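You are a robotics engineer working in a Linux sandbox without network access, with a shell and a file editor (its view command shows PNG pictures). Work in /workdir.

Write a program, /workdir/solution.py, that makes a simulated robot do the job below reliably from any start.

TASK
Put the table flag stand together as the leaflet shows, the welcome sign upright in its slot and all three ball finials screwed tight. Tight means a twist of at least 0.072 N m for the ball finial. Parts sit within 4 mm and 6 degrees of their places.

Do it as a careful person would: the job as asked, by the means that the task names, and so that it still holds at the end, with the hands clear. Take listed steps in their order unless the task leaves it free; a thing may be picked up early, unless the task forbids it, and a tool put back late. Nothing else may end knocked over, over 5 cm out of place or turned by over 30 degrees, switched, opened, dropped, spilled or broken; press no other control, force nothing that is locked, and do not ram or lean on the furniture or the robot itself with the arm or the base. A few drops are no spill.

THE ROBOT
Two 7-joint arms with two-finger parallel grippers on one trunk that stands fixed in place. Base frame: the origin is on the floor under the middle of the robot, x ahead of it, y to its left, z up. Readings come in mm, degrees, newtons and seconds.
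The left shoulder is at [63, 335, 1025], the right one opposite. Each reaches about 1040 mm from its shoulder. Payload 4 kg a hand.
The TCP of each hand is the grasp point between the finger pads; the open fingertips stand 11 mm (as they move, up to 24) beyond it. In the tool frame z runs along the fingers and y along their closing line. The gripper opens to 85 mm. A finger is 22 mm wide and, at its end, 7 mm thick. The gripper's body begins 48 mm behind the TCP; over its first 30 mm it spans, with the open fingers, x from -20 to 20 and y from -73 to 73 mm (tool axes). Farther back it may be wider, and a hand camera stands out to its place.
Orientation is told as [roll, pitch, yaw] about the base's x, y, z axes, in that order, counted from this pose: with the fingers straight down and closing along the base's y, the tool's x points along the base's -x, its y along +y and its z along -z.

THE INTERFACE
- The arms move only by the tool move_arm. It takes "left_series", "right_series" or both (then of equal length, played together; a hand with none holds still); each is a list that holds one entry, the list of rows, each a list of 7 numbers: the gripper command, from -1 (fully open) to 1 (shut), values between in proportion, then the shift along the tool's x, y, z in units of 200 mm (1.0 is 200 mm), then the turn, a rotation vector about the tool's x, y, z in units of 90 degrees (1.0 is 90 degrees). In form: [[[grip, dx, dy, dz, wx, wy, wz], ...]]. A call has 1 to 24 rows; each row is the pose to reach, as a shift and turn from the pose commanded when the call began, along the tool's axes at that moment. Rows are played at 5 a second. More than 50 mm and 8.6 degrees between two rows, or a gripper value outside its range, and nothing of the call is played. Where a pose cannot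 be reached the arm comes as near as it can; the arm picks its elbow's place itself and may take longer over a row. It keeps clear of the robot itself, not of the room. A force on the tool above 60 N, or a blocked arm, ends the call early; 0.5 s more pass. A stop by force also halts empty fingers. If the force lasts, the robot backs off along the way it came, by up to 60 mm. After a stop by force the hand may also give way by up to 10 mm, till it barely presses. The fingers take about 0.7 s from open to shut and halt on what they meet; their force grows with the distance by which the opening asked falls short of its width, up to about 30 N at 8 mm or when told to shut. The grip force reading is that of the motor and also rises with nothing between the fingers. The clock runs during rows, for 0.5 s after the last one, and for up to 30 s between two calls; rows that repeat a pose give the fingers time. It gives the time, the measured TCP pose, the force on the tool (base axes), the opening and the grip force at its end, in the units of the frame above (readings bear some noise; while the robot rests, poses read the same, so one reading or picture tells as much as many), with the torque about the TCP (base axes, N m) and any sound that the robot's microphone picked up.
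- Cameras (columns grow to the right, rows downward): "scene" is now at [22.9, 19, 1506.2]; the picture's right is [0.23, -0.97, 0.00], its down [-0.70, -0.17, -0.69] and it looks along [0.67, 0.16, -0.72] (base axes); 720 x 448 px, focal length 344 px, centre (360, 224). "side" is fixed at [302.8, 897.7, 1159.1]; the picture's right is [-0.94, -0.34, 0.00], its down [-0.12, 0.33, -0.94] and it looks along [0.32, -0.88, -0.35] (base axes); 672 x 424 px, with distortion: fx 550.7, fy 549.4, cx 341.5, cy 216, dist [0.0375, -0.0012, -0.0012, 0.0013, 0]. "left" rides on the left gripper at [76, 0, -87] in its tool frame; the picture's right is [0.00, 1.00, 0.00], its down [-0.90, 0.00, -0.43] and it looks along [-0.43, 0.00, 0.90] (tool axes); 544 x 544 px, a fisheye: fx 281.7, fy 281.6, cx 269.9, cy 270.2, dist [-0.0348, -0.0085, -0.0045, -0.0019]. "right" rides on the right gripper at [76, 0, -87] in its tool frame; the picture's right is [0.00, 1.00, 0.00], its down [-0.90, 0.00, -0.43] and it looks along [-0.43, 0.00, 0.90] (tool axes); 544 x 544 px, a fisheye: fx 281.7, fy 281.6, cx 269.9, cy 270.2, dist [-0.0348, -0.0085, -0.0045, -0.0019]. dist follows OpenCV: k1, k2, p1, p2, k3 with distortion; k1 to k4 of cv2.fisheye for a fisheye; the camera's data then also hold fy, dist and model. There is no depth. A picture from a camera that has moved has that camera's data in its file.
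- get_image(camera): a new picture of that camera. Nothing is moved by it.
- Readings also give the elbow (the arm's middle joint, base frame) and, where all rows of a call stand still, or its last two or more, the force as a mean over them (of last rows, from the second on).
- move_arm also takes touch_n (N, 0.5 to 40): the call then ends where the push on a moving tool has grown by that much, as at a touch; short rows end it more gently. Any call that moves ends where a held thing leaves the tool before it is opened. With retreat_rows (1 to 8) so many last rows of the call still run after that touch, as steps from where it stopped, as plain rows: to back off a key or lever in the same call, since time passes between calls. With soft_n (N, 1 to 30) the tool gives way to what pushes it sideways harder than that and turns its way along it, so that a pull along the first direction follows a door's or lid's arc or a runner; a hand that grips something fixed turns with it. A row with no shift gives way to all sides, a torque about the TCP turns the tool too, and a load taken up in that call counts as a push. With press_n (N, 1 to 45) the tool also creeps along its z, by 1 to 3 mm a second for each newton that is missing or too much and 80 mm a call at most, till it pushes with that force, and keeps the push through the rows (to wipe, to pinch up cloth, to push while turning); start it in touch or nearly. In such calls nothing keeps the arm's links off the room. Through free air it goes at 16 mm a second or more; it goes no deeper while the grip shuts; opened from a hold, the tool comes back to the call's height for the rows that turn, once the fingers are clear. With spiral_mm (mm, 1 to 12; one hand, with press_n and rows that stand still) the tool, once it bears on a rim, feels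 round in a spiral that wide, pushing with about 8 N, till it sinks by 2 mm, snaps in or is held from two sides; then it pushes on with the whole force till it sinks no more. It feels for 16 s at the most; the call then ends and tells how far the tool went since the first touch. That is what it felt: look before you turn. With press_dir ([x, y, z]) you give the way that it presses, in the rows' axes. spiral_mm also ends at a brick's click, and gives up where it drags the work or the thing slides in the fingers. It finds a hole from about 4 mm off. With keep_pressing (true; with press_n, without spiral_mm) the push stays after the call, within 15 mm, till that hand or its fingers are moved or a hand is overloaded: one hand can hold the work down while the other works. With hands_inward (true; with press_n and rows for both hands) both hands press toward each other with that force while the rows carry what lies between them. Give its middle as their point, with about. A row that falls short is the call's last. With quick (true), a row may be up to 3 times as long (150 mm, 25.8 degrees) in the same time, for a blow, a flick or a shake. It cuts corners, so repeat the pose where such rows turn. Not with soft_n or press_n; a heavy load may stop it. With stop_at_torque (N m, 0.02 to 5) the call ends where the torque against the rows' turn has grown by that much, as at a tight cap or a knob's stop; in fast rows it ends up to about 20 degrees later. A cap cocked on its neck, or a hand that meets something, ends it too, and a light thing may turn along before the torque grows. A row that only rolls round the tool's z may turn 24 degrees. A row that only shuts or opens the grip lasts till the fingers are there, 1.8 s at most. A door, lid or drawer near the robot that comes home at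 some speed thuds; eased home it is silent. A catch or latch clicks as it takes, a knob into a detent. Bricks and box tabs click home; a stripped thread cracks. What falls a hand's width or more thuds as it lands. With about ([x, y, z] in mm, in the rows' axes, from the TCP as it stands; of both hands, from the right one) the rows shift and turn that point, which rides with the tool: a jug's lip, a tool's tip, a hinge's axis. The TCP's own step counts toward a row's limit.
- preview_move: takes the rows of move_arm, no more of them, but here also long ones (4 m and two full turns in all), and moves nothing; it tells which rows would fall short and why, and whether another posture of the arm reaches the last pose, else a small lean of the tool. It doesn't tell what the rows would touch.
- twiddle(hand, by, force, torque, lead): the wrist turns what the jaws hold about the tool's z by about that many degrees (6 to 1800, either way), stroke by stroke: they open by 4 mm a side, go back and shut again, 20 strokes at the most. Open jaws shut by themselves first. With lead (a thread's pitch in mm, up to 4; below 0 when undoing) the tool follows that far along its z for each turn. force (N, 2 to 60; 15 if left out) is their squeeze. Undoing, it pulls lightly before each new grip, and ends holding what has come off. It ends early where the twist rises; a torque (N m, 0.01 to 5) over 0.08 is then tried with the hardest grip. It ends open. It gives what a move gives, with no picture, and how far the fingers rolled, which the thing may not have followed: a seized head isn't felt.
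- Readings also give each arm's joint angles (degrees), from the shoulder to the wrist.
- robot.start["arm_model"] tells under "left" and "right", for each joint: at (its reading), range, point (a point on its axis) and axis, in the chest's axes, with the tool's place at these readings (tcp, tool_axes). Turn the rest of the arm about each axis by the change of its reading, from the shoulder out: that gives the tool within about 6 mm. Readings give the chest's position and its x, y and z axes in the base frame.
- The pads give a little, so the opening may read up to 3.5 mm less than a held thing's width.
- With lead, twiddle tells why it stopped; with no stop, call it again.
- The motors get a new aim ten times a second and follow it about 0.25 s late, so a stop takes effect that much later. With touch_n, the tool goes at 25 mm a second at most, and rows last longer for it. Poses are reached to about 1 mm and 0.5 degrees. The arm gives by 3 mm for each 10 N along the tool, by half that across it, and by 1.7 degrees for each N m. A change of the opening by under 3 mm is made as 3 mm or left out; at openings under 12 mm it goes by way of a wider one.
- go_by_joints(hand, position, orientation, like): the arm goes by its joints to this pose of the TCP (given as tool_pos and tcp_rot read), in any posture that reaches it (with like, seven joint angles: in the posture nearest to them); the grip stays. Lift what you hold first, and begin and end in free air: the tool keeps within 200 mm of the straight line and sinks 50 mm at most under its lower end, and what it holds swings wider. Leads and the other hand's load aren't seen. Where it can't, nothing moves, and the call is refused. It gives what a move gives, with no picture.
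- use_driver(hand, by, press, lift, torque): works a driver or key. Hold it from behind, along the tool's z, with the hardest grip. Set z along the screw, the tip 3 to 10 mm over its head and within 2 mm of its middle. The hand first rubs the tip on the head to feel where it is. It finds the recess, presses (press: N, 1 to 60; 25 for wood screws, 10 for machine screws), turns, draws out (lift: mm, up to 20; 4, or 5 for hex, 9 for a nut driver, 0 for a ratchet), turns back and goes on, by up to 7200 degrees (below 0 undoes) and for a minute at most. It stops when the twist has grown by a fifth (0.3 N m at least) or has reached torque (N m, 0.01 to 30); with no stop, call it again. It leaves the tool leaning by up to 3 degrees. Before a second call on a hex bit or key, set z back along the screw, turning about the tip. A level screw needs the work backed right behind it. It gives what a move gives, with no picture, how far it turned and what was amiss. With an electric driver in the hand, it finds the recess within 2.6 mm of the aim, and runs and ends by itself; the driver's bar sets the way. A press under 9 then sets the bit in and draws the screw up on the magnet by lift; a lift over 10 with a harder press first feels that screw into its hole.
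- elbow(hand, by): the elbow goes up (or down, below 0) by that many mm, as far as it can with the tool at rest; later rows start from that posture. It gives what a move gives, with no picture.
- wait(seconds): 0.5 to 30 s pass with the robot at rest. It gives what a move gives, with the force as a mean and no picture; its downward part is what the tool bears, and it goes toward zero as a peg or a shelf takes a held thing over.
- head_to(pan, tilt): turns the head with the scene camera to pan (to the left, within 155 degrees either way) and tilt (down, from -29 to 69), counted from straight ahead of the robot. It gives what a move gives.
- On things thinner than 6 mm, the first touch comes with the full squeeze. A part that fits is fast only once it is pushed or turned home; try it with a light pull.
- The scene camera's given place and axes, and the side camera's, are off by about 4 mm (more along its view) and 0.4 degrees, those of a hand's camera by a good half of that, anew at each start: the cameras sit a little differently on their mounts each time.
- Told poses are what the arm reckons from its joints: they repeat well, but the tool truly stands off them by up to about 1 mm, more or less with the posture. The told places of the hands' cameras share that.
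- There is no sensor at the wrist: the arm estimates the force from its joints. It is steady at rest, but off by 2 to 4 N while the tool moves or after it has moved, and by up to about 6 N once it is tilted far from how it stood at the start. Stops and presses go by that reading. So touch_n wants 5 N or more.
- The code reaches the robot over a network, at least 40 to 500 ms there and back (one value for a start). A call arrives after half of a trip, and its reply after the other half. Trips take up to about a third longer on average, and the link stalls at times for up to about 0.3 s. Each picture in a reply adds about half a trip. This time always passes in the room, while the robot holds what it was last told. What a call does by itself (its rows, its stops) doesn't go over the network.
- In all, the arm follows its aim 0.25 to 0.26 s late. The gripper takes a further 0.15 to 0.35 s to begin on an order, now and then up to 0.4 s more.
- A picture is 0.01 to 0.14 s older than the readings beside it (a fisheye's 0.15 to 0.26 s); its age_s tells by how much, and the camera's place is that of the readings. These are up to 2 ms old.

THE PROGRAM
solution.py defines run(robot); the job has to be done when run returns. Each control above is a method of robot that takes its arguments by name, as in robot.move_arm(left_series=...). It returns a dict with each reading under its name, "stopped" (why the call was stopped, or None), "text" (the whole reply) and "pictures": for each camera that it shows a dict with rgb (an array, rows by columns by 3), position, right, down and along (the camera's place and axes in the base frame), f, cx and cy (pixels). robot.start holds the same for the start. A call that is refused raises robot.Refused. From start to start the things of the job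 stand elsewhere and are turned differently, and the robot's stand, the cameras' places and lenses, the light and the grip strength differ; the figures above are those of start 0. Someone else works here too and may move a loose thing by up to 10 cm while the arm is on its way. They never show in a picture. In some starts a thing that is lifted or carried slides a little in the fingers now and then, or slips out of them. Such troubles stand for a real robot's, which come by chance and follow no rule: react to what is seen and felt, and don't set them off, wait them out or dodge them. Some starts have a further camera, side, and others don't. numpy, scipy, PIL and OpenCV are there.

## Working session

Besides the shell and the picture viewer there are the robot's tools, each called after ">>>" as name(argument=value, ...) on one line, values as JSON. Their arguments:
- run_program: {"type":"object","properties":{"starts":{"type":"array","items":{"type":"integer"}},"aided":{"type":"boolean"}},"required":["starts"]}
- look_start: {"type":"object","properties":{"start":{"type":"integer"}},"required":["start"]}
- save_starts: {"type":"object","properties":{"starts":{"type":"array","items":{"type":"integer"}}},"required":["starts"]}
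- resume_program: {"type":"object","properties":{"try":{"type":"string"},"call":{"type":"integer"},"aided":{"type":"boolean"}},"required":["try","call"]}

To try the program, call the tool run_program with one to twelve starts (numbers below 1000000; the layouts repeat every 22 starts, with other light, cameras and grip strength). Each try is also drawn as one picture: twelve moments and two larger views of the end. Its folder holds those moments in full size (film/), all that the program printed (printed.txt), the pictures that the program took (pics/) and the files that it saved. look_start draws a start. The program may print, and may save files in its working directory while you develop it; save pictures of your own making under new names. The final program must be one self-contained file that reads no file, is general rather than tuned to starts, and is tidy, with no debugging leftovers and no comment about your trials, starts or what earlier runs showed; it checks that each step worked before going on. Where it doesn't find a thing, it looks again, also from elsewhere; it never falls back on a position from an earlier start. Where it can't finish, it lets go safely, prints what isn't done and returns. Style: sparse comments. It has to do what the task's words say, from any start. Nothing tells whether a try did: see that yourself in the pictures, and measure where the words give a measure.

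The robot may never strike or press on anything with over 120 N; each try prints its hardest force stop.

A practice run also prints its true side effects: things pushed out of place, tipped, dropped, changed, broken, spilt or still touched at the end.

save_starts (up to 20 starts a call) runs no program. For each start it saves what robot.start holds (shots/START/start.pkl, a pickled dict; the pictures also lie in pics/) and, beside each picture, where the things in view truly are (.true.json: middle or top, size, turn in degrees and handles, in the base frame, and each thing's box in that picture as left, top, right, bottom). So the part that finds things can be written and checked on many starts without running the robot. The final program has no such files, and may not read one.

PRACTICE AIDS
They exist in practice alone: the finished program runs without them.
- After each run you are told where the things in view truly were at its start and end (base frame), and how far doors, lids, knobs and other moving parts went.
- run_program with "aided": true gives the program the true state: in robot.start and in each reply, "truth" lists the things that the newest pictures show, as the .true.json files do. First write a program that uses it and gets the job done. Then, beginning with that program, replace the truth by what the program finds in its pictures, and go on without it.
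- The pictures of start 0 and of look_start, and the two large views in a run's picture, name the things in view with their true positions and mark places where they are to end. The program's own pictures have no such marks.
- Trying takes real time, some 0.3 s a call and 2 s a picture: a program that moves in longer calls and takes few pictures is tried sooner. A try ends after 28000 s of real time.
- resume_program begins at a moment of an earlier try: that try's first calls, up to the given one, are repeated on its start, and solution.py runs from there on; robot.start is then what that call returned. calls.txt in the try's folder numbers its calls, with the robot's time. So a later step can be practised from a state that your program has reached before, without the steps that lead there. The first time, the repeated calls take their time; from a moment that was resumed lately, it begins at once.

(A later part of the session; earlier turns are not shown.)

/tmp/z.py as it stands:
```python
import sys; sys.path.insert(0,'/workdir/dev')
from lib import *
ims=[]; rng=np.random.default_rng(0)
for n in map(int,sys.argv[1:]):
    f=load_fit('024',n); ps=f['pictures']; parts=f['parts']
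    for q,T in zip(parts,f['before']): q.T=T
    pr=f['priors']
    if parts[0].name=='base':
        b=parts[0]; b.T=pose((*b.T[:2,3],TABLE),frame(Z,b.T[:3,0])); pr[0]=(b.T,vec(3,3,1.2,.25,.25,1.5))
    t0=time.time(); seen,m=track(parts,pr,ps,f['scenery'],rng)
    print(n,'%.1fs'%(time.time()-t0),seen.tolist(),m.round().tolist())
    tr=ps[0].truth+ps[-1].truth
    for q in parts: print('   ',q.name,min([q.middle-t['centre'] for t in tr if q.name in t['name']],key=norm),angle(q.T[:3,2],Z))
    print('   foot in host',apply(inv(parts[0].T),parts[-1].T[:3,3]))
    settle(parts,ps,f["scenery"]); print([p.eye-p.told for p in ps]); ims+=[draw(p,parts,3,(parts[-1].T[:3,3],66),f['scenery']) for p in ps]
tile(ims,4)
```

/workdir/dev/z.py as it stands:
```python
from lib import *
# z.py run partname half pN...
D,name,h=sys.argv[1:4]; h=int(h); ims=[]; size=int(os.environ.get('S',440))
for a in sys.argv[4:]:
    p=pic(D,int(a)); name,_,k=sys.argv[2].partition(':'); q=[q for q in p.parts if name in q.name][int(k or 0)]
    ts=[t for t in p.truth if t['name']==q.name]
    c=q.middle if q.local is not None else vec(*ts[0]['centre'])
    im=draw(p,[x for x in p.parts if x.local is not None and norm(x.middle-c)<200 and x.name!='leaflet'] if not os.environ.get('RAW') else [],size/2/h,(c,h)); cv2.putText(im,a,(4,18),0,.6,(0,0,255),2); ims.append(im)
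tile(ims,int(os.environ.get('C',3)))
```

View /tmp/m.png

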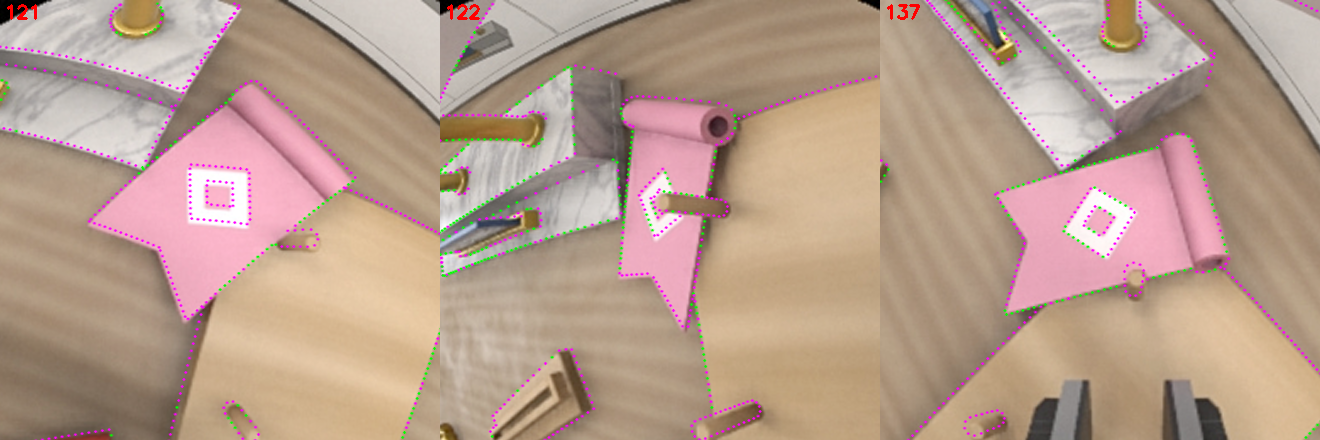

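```bash
cd /workdir/runs; ctx(){ grep -v "^ *[0-9]* *! move_arm touch" $1/log.txt | grep -B$2 -A$3 "^Could" | cut -c1-${4:-200}; echo ======; }; ctx 031_start57 4 6; ctx 031_start55 2 9 170
```

```text
   230  carry False lean 29
   232  fit_load f4 p28,29 base 237/382 318/498 d[-0.2 -0.2 -0.2] err [-0.6  0.2 -0.2] yaw 107/107 tilt 0/0; welcom 37/52 28/51 d[-0.3  1.3  3.7] err [-0.2  0.5  3.9] yaw -73/-73 tilt 7/1
   234  carry False lean 23
   236  fit_load f5 p30,31 base 284/400 278/465 d[-0.2  0.3  0.1] err [-0.9  0.5  0.1] yaw 107/107 tilt 0/0; welcom 36/53 29/46 d[-0.1  1.3  2.4] err [0.  2.  7.1] yaw -73/-72 tilt 11/7
Could not put the sign in its slot: the welcome sign can't be placed as it is held
   236 review 
   260 examine base True p33 [737.7  30.8 754.7] err [-0.3  0.8 -0.3] yaw 107/107 tilt 0/0
   260 STEP ['put the sign in its slot'] cpu 37
Could not put the sign in its slot: the welcome sign can't be placed as it is held
   260 review 
   274 examine base True p35 [737.6  30.4 754.8] err [-0.4  0.4 -0.2] yaw 107/107 tilt 0/0
   274 STEP ['put the sign in its slot'] cpu 37
Could not put the sign in its slot: the welcome sign can't be placed as it is held
   274 survey 
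   332 examine white flag True p43 [530.  -99.7 768.4] err [1.  0.3 1.4] yaw -39/-39 tilt 0/0
   332  survey []
   332 review 
   357 examine base True p45 [737.3  30.7 755.5] err [-0.7  0.7  0.5] yaw 107/107 tilt 0/0
   357 STEP ['put the sign in its slot'] cpu 52
--
   373   ! move_arm stopped in row 6 (left hand): touch 
   376   ! move_arm stopped in row 3 (left hand): touch 
   417 examine welcome sign True p49 [606.5 -84.1 762.5] err [-1.5 -0.1  4.5] yaw -122/-121 tilt 1/0
   417 pick welcome sign left w4 slew 0 lean 29 [610.9 -77.  790.3]
Could not put the sign in its slot: the welcome sign has moved
   430 review 
   444 examine base True p52 [738.3  30.2 754.3] err [ 0.3  0.2 -0.7] yaw 107/107 tilt 0/0
   444 STEP ['put the sign in its slot'] cpu 56
   462 examine welcome sign True p54 [607.  -83.7 760. ] err [-1.   0.3  2. ] yaw -122/-121 tilt 1/0
   462 pick welcome sign left w4 slew 0 lean 29 [611.8 -76.6 791.7]
   479  close_in left open 4.1 off [-0.3  0.1 -0. ] F [1.4, 0.4, -1.2] | f7 p55 welcom 34/50 d[-0.2  0.4 -0. ] err [-1.2  0.7  2. ] yaw -121/-121 tilt 1/0
======
   630  fit_load f21 p59 tall m 53/80 d[0.8 0.5 0.1] err [ 1.3  1.  -0. ] tilt 0/0
   633   ! go_by_joints {'heard': 'thud'} 
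Could not set a mast: stopped (left hand): the held thing left the tool; the commanded pose is now the measured one
   639 lose tall mast
   644 review 
   670 examine base True p61 [750.   96.8 753.7] err [ 1.   0.8 -1.3] yaw -85/-85 tilt 0/0
   670  inspect f22 p60,61 base 327/524 255/383 d[ 0.1 -0.3 -0.4] err [ 1.   0.5 -0.4] yaw -85/-85 tilt 0/0; welcom 28/36 12/38 d[ 1.7  0.2 -0.5] err [ 1.1  0.8 -0.5] yaw
   670  inspect f23 p60,61 base 317/524 280/386 d[-0.  -0.1 -0.4] err [ 1.   0.4 -0.4] yaw -85/-85 tilt 0/0; short  7/32 38/67 d[-1.4 -0.8 -0.2] err [ 0.7  0.2 -0.7] tilt
   670  inspect f24 p60,61 base 324/523 255/383 d[-0.  -0.  -0.5] err [ 1.   0.4 -0.5] yaw -85/-85 tilt 0/0; short  33/52 35/50 d[ 0.4  0.5 -0.5] err [ 1.6  0.7 -1. ] til
   670 STEP ['set a mast'] cpu 46
   670 survey 
   766  survey []
   818 examine tall mast True p77 [831.5  69.1 745.1] err [ 1.5 -0.9 -1.9] yaw -91/27 tilt 92/92
Could not set a mast: there is no grasp for the tall mast
   818 review 
   833 examine base True p79 [749.8  96.6 754.9] err [ 0.8  0.6 -0.1] yaw -85/-85 tilt 0/0
   833  inspect f25 p78,79 base 292/487 279/399 d[-0.1 -0.2 -0. ] err [ 0.7  0.5 -0. ] yaw -85/-85 tilt 0/0; welcom 25/38 6/38 d[ 1.2 -0.4 -0.1] err [ 0.4  0.  -0.1] yaw 
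   833  inspect f26 p78,79 base 283/487 291/400 d[-0.1  0.1  0.2] err [0.6 0.5 0.2] yaw -85/-85 tilt 0/0; short  10/42 38/64 d[-0.2 -0.1  0.1] err [ 0.8  0.4 -0.4] tilt 0
   833  inspect f27 p78,79 base 281/487 286/400 d[-0.   0.   0.2] err [0.6 0.5 0.2] yaw -85/-85 tilt 0/0; short  23/34 48/83 d[-0.1  0.2  0.4] err [ 0.9  0.8 -0.1] tilt 1
   833 STEP ['set a mast'] cpu 61
   845 examine tall mast True p81 [832.2  67.8 744.2] err [ 2.2 -2.2 -2.8] yaw -19/27 tilt 92/92
Could not set a mast: there is no grasp for the tall mast
   845 survey 
   934  survey []
   934 review 
   966 examine base True p95 [750.   97.  754.4] err [ 1.   1.  -0.6] yaw -85/-85 tilt 1/0
   966  inspect f28 p94,95 base 248/413 267/351 d[ 0.  -0.1 -0.3] err [ 1.2  0.8 -0.3] yaw -85/-85 tilt 0/0; welcom 3/27 34/45 d[ 1.1 -0.1 -0.3] err [ 0.7  0.6 -0.3] yaw 
   966  inspect f29 p94,95 base 254/413 272/352 d[-0.   0.  -0.3] err [ 1.2  0.9 -0.3] yaw -85/-85 tilt 0/0; short  4/22 33/70 d[-0.2  0.2 -0.1] err [ 1.   1.1 -0.6] tilt
   966  inspect f30 p94,95 base 259/434 259/351 d[-0.1 -0.1 -0.3] err [ 1.2  0.9 -0.3] yaw -85/-85 tilt 0/0; short  22/43 20/31 d[-0.7  0.  -0.5] err [ 1.2  1.2 -1. ] til
   966 STEP ['set a mast'] cpu 75
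   985 examine tall mast True p97 [831.2  69.6 744.4] err [ 1.2 -0.4 -2.6] yaw -21/27 tilt 93/92
======
```

```bash
cd /workdir/runs; sed -n '/STEP \[.put the sign/,/Could/p' 031_start57/log.txt | head -22 | cut -c1-260; echo; sed -n '/ 357 STEP/,/STEP ..set/p' 031_start57/log.txt | cut -c1-230; echo; grep -A14 " 985 examine" 031_start55/log.txt | cut -c1-200; cd ../dev; python z.py 031_start57 sign 140 24 25 26 28 30 31
```

```text
   162 STEP ['put the sign in its slot'] cpu 23
   183 examine welcome sign True p22 [590.9  34.3 768.1] err [-0.1  1.3  2.1] yaw -77/-77 tilt 1/0
   183 pick welcome sign left w4 slew 0 lean 30 [588.3  42.8 795.7]
   194 presence welcome sign 0.46 [23]
   199  close_in left open 4.1 off [-0.   0.3  0.1] F [1.8, 0.6, 0.7] | f1 p23 welcom 30/53 d[-0.6 -0.9 -0. ] err [-0.7  0.4  2.1] yaw -77/-77 tilt 2/0
   202  fit_load f2 p24 welcom 32/50 d[-0.3  0.9 -0.3] err [-0.   1.1  1.8] yaw -77/-78 tilt 3/1
   207  carry True lean 33
   228  fit_load f3 p25,26,27 base 279/402 188/328 298/491 d[-0.1  0.5  0.3] err [-0.4  0.3  0.3] yaw 107/107 tilt 0/0; welcom 19/46 83/111 28/46 d[ 0.2 -1.3 -1.1] err [-0.1 -0.3  0.5] yaw -74/-73 tilt 3/3
   230  carry False lean 29
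   232  fit_load f4 p28,29 base 237/382 318/498 d[-0.2 -0.2 -0.2] err [-0.6  0.2 -0.2] yaw 107/107 tilt 0/0; welcom 37/52 28/51 d[-0.3  1.3  3.7] err [-0.2  0.5  3.9] yaw -73/-73 tilt 7/1
   234  carry False lean 23
   236  fit_load f5 p30,31 base 284/400 278/465 d[-0.2  0.3  0.1] err [-0.9  0.5  0.1] yaw 107/107 tilt 0/0; welcom 36/53 29/46 d[-0.1  1.3  2.4] err [0.  2.  7.1] yaw -73/-72 tilt 11/7
Could not put the sign in its slot: the welcome sign can't be placed as it is held
   260 STEP ['put the sign in its slot'] cpu 37
Could not put the sign in its slot: the welcome sign can't be placed as it is held
   274 STEP ['put the sign in its slot'] cpu 37
Could not put the sign in its slot: the welcome sign can't be placed as it is held
   357 STEP ['put the sign in its slot'] cpu 52
   371  carry True lean 10
   373   ! move_arm stopped in row 6 (left hand): touch 
   376   ! move_arm stopped in row 3 (left hand): touch 
   417 examine welcome sign True p49 [606.5 -84.1 762.5] err [-1.5 -0.1  4.5] yaw -122/-121 tilt 1/0

   357 STEP ['put the sign in its slot'] cpu 52
   371  carry True lean 10
   373   ! move_arm stopped in row 6 (left hand): touch 
   376   ! move_arm stopped in row 3 (left hand): touch 
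   417 examine welcome sign True p49 [606.5 -84.1 762.5] err [-1.5 -0.1  4.5] yaw -122/-121 tilt 1/0
   417 pick welcome sign left w4 slew 0 lean 29 [610.9 -77.  790.3]
Could not put the sign in its slot: the welcome sign has moved
   430 review 
   444 examine base True p52 [738.3  30.2 754.3] err [ 0.3  0.2 -0.7] yaw 107/107 tilt 0/0
   444 STEP ['put the sign in its slot'] cpu 56
   462 examine welcome sign True p54 [607.  -83.7 760. ] err [-1.   0.3  2. ] yaw -122/-121 tilt 1/0
   462 pick welcome sign left w4 slew 0 lean 29 [611.8 -76.6 791.7]
   479  close_in left open 4.1 off [-0.3  0.1 -0. ] F [1.4, 0.4, -1.2] | f7 p55 welcom 34/50 d[-0.2  0.4 -0. ] err [-1.2  0.7  2. ] yaw -121/-121 tilt 1/0
   482  fit_load f8 p56 welcom 19/48 d[ 0.1  1.3 -0.3] err [0.3 0.9 1.6] yaw -121/-121 tilt 2/1
   488  carry True lean 29
   506  fit_load f9 p57,58,59 base 274/397 182/324 346/461 d[-1.   0.3  0.4] err [-0.6  0.5  0.4] yaw 107/107 tilt 0/0; welcom 21/44 84/115 70/88 d[ 0.1 -0.8 -1.1] err [0.1 0.1 0.5] yaw -73/-73 tilt 1/3
   509  carry False lean 30
   511  fit_load f10 p60,61 base 272/395 357/460 d[ 0.3 -0.3  0.4] err [-0.4  0.3  0.4] yaw 107/107 tilt 0/0; welcom 25/43 70/82 d[ 0.4 -0.2  0.4] err [ 0.3 -0.6  1. ] yaw -73/-73 tilt 1/2
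   516  fit_load f11 p62,63 base 306/431 342/458 d[-0.   0.1  0.2] err [-0.5  0.5  0.2] yaw 107/107 tilt 0/0; welcom 22/44 16/21 d[-0.2 -0.5 -0.1] err [-0.3 -0.5  1.2] yaw -74/-73 tilt 1/2
   516  offset [1.2 1.2 0.8]
   523  offset [ 0.4 -0.2  0.3]
   523  confirm f12 p64,65 base 342/460 365/456 d[-0.  -0.5  0.1] err [-0.5 -0.   0.1] yaw 107/107 tilt 0/0; welcom 38/49 42/52 d[ 0.1 -0.9 -0.1] err [ 0.2 -0.2 -0.1] yaw -73/-73 tilt 0/0
   523 STEP ['set a mast', 'set a mast', 'set a mast'] cpu 60

   985 examine tall mast True p97 [831.2  69.6 744.4] err [ 1.2 -0.4 -2.6] yaw -21/27 tilt 93/92
   985 pick tall mast left w12 slew 0 lean 33 [838.8  50.7 767.5]
  1008  close_in left open 11.6 off [ 0.4  0.1 -0.6] F [-0.6, -0.2, -0.3] | f31 p98 tall m 85/143 d[ 0.3 -0.   0. ] err [ 1.5 -0.4 -2.6] yaw -21/27 tilt 93/92
  1011  fit_load f32 p99 tall m 71/87 d[ 0.2 -0.1 -0.7] err [ 1.  -0.4 -2.9] tilt 93/92
  1032  carry True lean 61
  1045  fit_load f33 p100,101 base 344/554 356/557 d[-0.2 -0.3  0.5] err [1.1 0.6 0.5] yaw -85/-85 tilt 0/0; tall m 53/81 99/149 d[ 0.7 -0.3  1.9] err [ 1.4 -0.2  0.4] tilt 1/1
  1054  fit_load f34 p102,103 base 207/389 322/463 d[0.  0.  0.8] err [1.1 0.6 0.8] yaw -85/-85 tilt 0/0; tall m 25/45 116/149 d[-0.4  0.3 -0.3] err [ 1.1 -0.   0.8] tilt 1/1
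  1054  offset [ 0.9 -0.   0.4]
  1064  offset [ 0.1 -0.5  0.5]
  1064  confirm f35 p104,105 base 186/365 373/547 d[ 0.2 -0.3  0.2] err [1.3 0.3 0.2] yaw -85/-85 tilt 0/0; tall m 75/103 122/166 d[ 0.7 -0.4 -0.2] err [ 1.9 -0.5 -0.2] tilt 0/0
  1064 STEP ['put the white flag on', 'put the pink flag on', 'put the red flag on'] cpu 80
  1101 examine white flag True p107 [ 777.3 -139.8  744.4] err [ 0.3 -0.8  0.4] yaw 15/15 tilt 90/90
  1101 pick white flag right w55 slew 0 lean 5 [ 767.3 -142.5  761.6]
  1120  close_in right open 54.7 off [ 0.2 -0.1  0.1] F [0.4, -1.1, 0.4] | f36 p108 white  131/169 d[-0.8 -1.1 -0. ] err [-0.4 -1.8  0.3] yaw 15/15 tilt 90/90
  1124  fit_load f37 p109 white  143/180 d[ 1.1  0.4 -0.6] err [-0.  -1.5 -0.9] yaw 15/15 tilt 90/90
```

View /tmp/m.png

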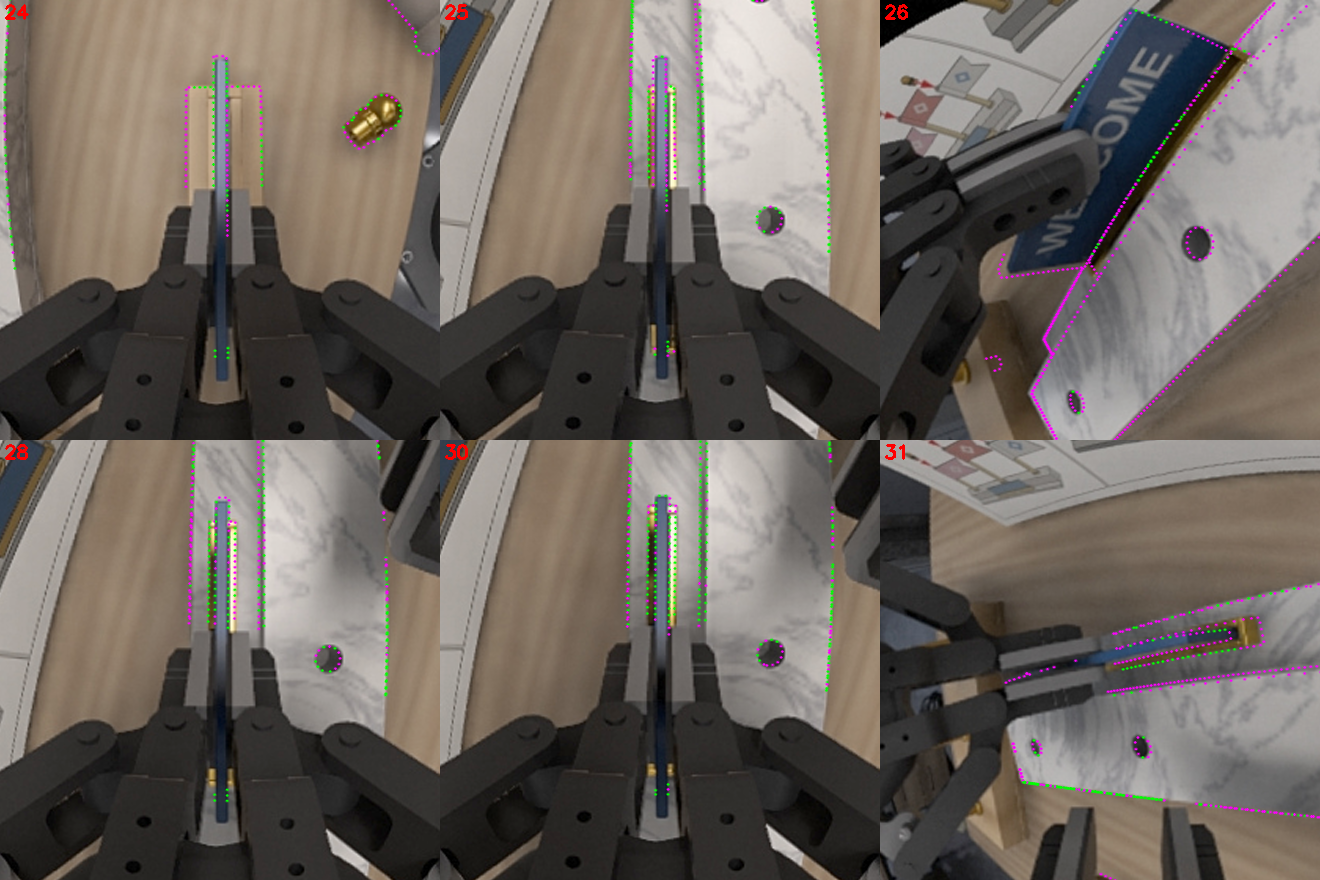

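```bash
cd /workdir/runs; ctx(){ grep -v "^ *[0-9]* *! move_arm touch" $1/log.txt | grep -B$2 -A$3 "^Could" | cut -c1-${4:-200}; echo ======; }; ctx 031_start54 5 1 150; ctx 031_start61 3 7 170; ctx 031_start62 5 4 200;  grep -A75 "STEP ..put a finial" 031_start64/log.txt | awk '$1>1640 && $1<1830' | head -50 | sed 's/base [^;]*;//; s/yaw [^;]*//g' | cut -c1-250
```

```text
  2110  offset [ 1.2 -0.4  3.4]
  2118  offset [ 0.6 -0.9  0.4]
  2118  confirm f123 p211,212 base 106/138 75/147 d[-0.1  0.1  1.1] err [0.5 0.6 1.1] yaw 90/90 tilt 0/0; short  58/78 19/31 d[ 0.4 -0.2  0.6] err [1.
  2118 STEP ['screw a finial tight'] cpu 159
  2118  screwing_plan ('left', array([ 18. ,  36.3, -83.7]), array([710.4,  42.1, 810.9]), 'lean 80')
Could not screw a finial tight: the right arm finds no way there
  2126 review 
======
   381 STEP ['set a mast', 'set a mast', 'set a mast'] cpu 28
   405 examine short mast True p37 [605.1 306.6 812.4] err [ 0.1 -1.4 -3.6] yaw 7/32 tilt 1/0
   405 pick short mast right w12 slew 0 lean 44 [595.8 302.9 812. ]
Could not set a mast: the short mast has moved
   429 review 
   457 examine base True p40 [720.5 112.3 755.1] err [ 0.5 -0.7  0.1] yaw -85/-85 tilt 0/0
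   457  inspect f11 p39,40 base 341/483 183/258 d[ 0.4  0.  -0.1] err [ 1.  -0.7 -0.1] yaw -85/-85 tilt 0/0; welcom 24/37 22/34 d[ 0.6 -0.2 -0.2] err [ 0.5 -0.2 -0.2] yaw
   457 STEP ['set a mast', 'set a mast', 'set a mast'] cpu 31
   474 examine short mast True p42 [605.3 308.  814.8] err [ 0.3 -0.  -1.2] yaw -166/32 tilt 0/0
   474 pick short mast left w12 slew 0 lean 60 [599.1 297.5 811.3]
   494  close_in left open 11.9 off [-0.9 -0.7  0.1] F [0.4, -1.1, 0.1] | f12 p43 short  92/122 d[ 0.4 -0.   0. ] err [ 0.7 -0.  -1.2] yaw -166/32 tilt 0/0
======
   144 examine white flag True p16 [814.2 -56.3 745.3] err [-0.8 -0.3  1.3] yaw -80/-80 tilt 90/90
   144 set_aside white flag
   144 pick white flag left w14 slew 0 lean 33 [792.8 -17.8 772.1]
   164   ! move_arm stopped in row 8 (left hand): touch 
   167   ! move_arm stopped in row 3 (left hand): touch 
Could not bring the white flag forward: something is in the fingers' way
   170 review 
   215 examine base True p21 [769.5 119.4 754.8] err [ 0.5 -0.6 -0.2] yaw -91/-91 tilt 0/0
   215 STEP ['draw the base nearer'] cpu 23
   215 draw_base [769.5 119.4 754.8]
Could not draw the base nearer: the left arm fell short
   234 review 
   262 examine base True p25 [750.8 119.6 755.2] err [ 0.8 -0.4  0.2] yaw -91/-91 tilt 0/0
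   262 STEP ['bring the white flag forward'] cpu 26
   291 examine white flag True p27 [814.5 -56.  744.4] err [-0.5  0.   0.4] yaw -80/-80 tilt 90/90
======
  1641  fit_load f80 p156 ball f 30/43 d[ 0.2  0.1 -0.9] err [-1.  -0.1 -0.8] tilt 84/88
  1659  carry True lean 72
  1668  fit_load f81 p157,158  tall m 71/99 41/55 d[ 0.8 -1.   0.5] err [ 0.7 -1.6  0.5] tilt 0/0; red fl 127/154 99/149 d[ 0.6 -1.2 -0.1] err [ 0.3 -2.   0.2] ; ball f 12/42 6/16 d[ 0.4 -0.8  0. ] err [-0.  -1.4 -0.3] tilt 3/4
  1670  carry False lean 72
  1674  fit_load f82 p159,160  tall m 72/97 42/54 d[0.2 0.3 0.5] err [ 0.9 -1.5  0.5] tilt 0/0; red fl 128/157 99/146 d[ 0.1  0.5 -0. ] err [ 0.4 -1.8  0.2] ; ball f 20/38 5/20 d[ 0.8 -0.6  2. ] err [ 2.2 -2.2  1.4] tilt 21/4
  1686  carry True lean 92
  1697  fit_load f83 p161,162  tall m 61/76 43/64 d[0.9 0.3 1.2] err [ 1.7 -1.3  1.2] tilt 0/0; red fl 153/182 138/186 d[0.7 0.3 0.7] err [ 1.2 -1.7  1. ] ; ball f 18/40 0/7 d[ 0.4  0.1 -1.2] err [ 1.4 -2.   1.9] tilt 3/17
  1701   ! move_arm stopped in row 3 (left hand): touch 
  1707  fit_load f84 p163,164  tall m 68/84 41/61 d[ 0.6 -0.8  1.4] err [ 2.4 -1.4  1.4] tilt 1/1; red fl 145/178 131/184 d[ 0.5 -1.2  0.6] err [ 2.  -1.2  1.9] ; ball f 16/34 3/7 d[-0.3 -0.3 -0. ] err [ 1.4 -1.6  1.1] tilt 1/21
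  1707  offset [0.8 3.7 1.8]
  1713  fit_load f85 p165,166  tall m 63/83 45/61 d[-0.2 -0.   1.7] err [ 2.2 -1.3  1.7] tilt 1/1; red fl 151/177 139/183 d[-0.5 -0.2  1. ] err [ 1.7 -1.4  2. ] ; ball f 14/37 2/7 d[0.1 0.3 0.2] err [ 1.3 -1.4  1.3] tilt 0/20
  1713  offset [1.4 3.7 1.4]
  1716  carry False lean 95
  1743  fit_load f86 p167,168,169  tall m 59/70 59/75 0/5 d[-1.   0.7  1. ] err [ 1.6 -1.3  1. ] tilt 0/0; red fl 154/187 102/148 17/30 d[-1.1  1.3  0.8] err [ 1.1 -0.7  0.9] ; ball f 13/42 2/12 8/20 d[1.  0.2 0.7] err [ 2.7 -1.6  2.7] tilt 6/20
  1746  carry False lean 92
  1750  fit_load f87 p170,171  tall m 60/74 1/3 d[-0.   0.1  1.1] err [ 1.5 -1.5  1.1] tilt 1/0; red fl 146/180 17/29 d[ 0.3 -0.1  0.5] err [ 1.5 -1.1  0.8] ; ball f 17/39 6/25 d[-0.1 -0.1  0.1] err [ 2.6 -1.9  2.3] tilt 6/16
  1752  carry False lean 95
  1755  fit_load f88 p172,173  tall m 52/72 2/6 d[-0.4  0.2  1.1] err [ 1.  -1.3  1.1] tilt 1/0; red fl 141/182 26/39 d[-0.3  0.1  0.8] err [ 1.1 -0.8  0.9] ; ball f 19/41 12/25 d[ 0.6 -0.2  0.8] err [ 3.  -1.9  3.2] tilt 1/20
  1760   ! move_arm stopped in row 3 (left hand): touch 
  1762   ! move_arm stopped in row 3 (left hand): touch 
  1781   ! move_arm {'the left tool went since the first touch': [0.6, 3.9, -3.5]} [[0.6, 3.9, -3.5]]
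  1785  fit_load f89 p174,175  tall m 68/89 6/12 d[4.1 0.4 1.6] err [ 2.2 -1.9  1.6] tilt 3/2; red fl 135/169 19/50 d[6.1 1.1 0.8] err [ 2.3 -1.6  1.8] ; ball f 22/38 7/23 d[ 0.4 -0.2  0.7] err [ 2.6 -2.   4.5] tilt 1/21
  1785  offset [4.8 2.8 3.2]
  1790  fit_load f90 p176,177  tall m 65/89 4/11 d[0.4 0.9 1.7] err [ 1.7 -1.2  1.6] tilt 3/2; red fl 136/168 21/46 d[0.5 1.  1.5] err [ 1.9 -1.9  1.9] ; ball f 21/39 7/26 d[ 1.1 -0.3  0.9] err [ 4.4 -2.3  5.3] tilt 2/21
  1790  offset [3.9 3.7 4.4]
  1794  carry False lean 93
  1823  fit_load f91 p178,179,180  tall m 62/76 0/8 1/3 d[-3.1 -0.7  1.4] err [ 1.5 -1.1  1.3] tilt 1/0; red fl 132/183 28/101 10/17 d[-4.9 -1.6  1.7] err [ 2.  -1.6  1.1] ; ball f 13/37 13/19 14/18 d[-2.6  1.3 -4.4] err [ 1.3 -1.4  1.1] tilt 17/18
  1826  carry False lean 75
  1829  fit_load f92 p181,182  tall m 60/88 0/0 d[-0.9 -0.4  0.6] err [ 1.4 -1.2  0.6] tilt 1/0; red fl 122/158 0/0 d[-0.9 -0.5  0.4] err [ 2.  -1.7  0.1] ; ball f 14/44 0/2 d[ 0.4 -0.7  1.1] err [ 2.7 -2.1  0.2] tilt 3/1
  1829 review 
```

```bash
cd /workdir; ls; ls dev; wc -l dev/[a-g]_*.py; cat dev/build.sh
```

```text
dev
pics
runs
shots
solution.py
start0
summ.py
a_core.py
b_boxes.py
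b_shapes.py
base0.py
build.sh
c_vision.py
collect.py
core.py
d_motion.py
e1.py
e_scene.py
exp.py
f_handling.py
g_job.py
lay.py
lib.py
mkexp.py
mont.py
old27
old28
restore.py
show.py
sim.py
stats.py
sub.py
t1.py
t_tmp.py
t_tmp2.py
tcal.py
tchk.py
tdims.py
tdraw.py
tex.py
tplan.py
trect.py
tsearch.py
tsurvey.py
tsw.py
tsw2.py
ttw.py
ttw2.py
ttw3.py
ttw4.py
util.py
x_hooks.py
x_job.py
x_survey.py
z.py
  183 dev/a_core.py
  105 dev/b_boxes.py
  210 dev/b_shapes.py
  357 dev/c_vision.py
  199 dev/d_motion.py
  267 dev/e_scene.py
  321 dev/f_handling.py
  344 dev/g_job.py
 1986 total
cd /workdir/dev; cat a_core.py b_boxes.py b_shapes.py c_vision.py d_motion.py e_scene.py f_handling.py g_job.py > ../solution.py
if [ "$1" != clean ]; then cat x_hooks.py x_job.py $1 >> ../solution.py; fi
cd /tmp; python -c "exec(open(\"/workdir/solution.py\").read())"
```

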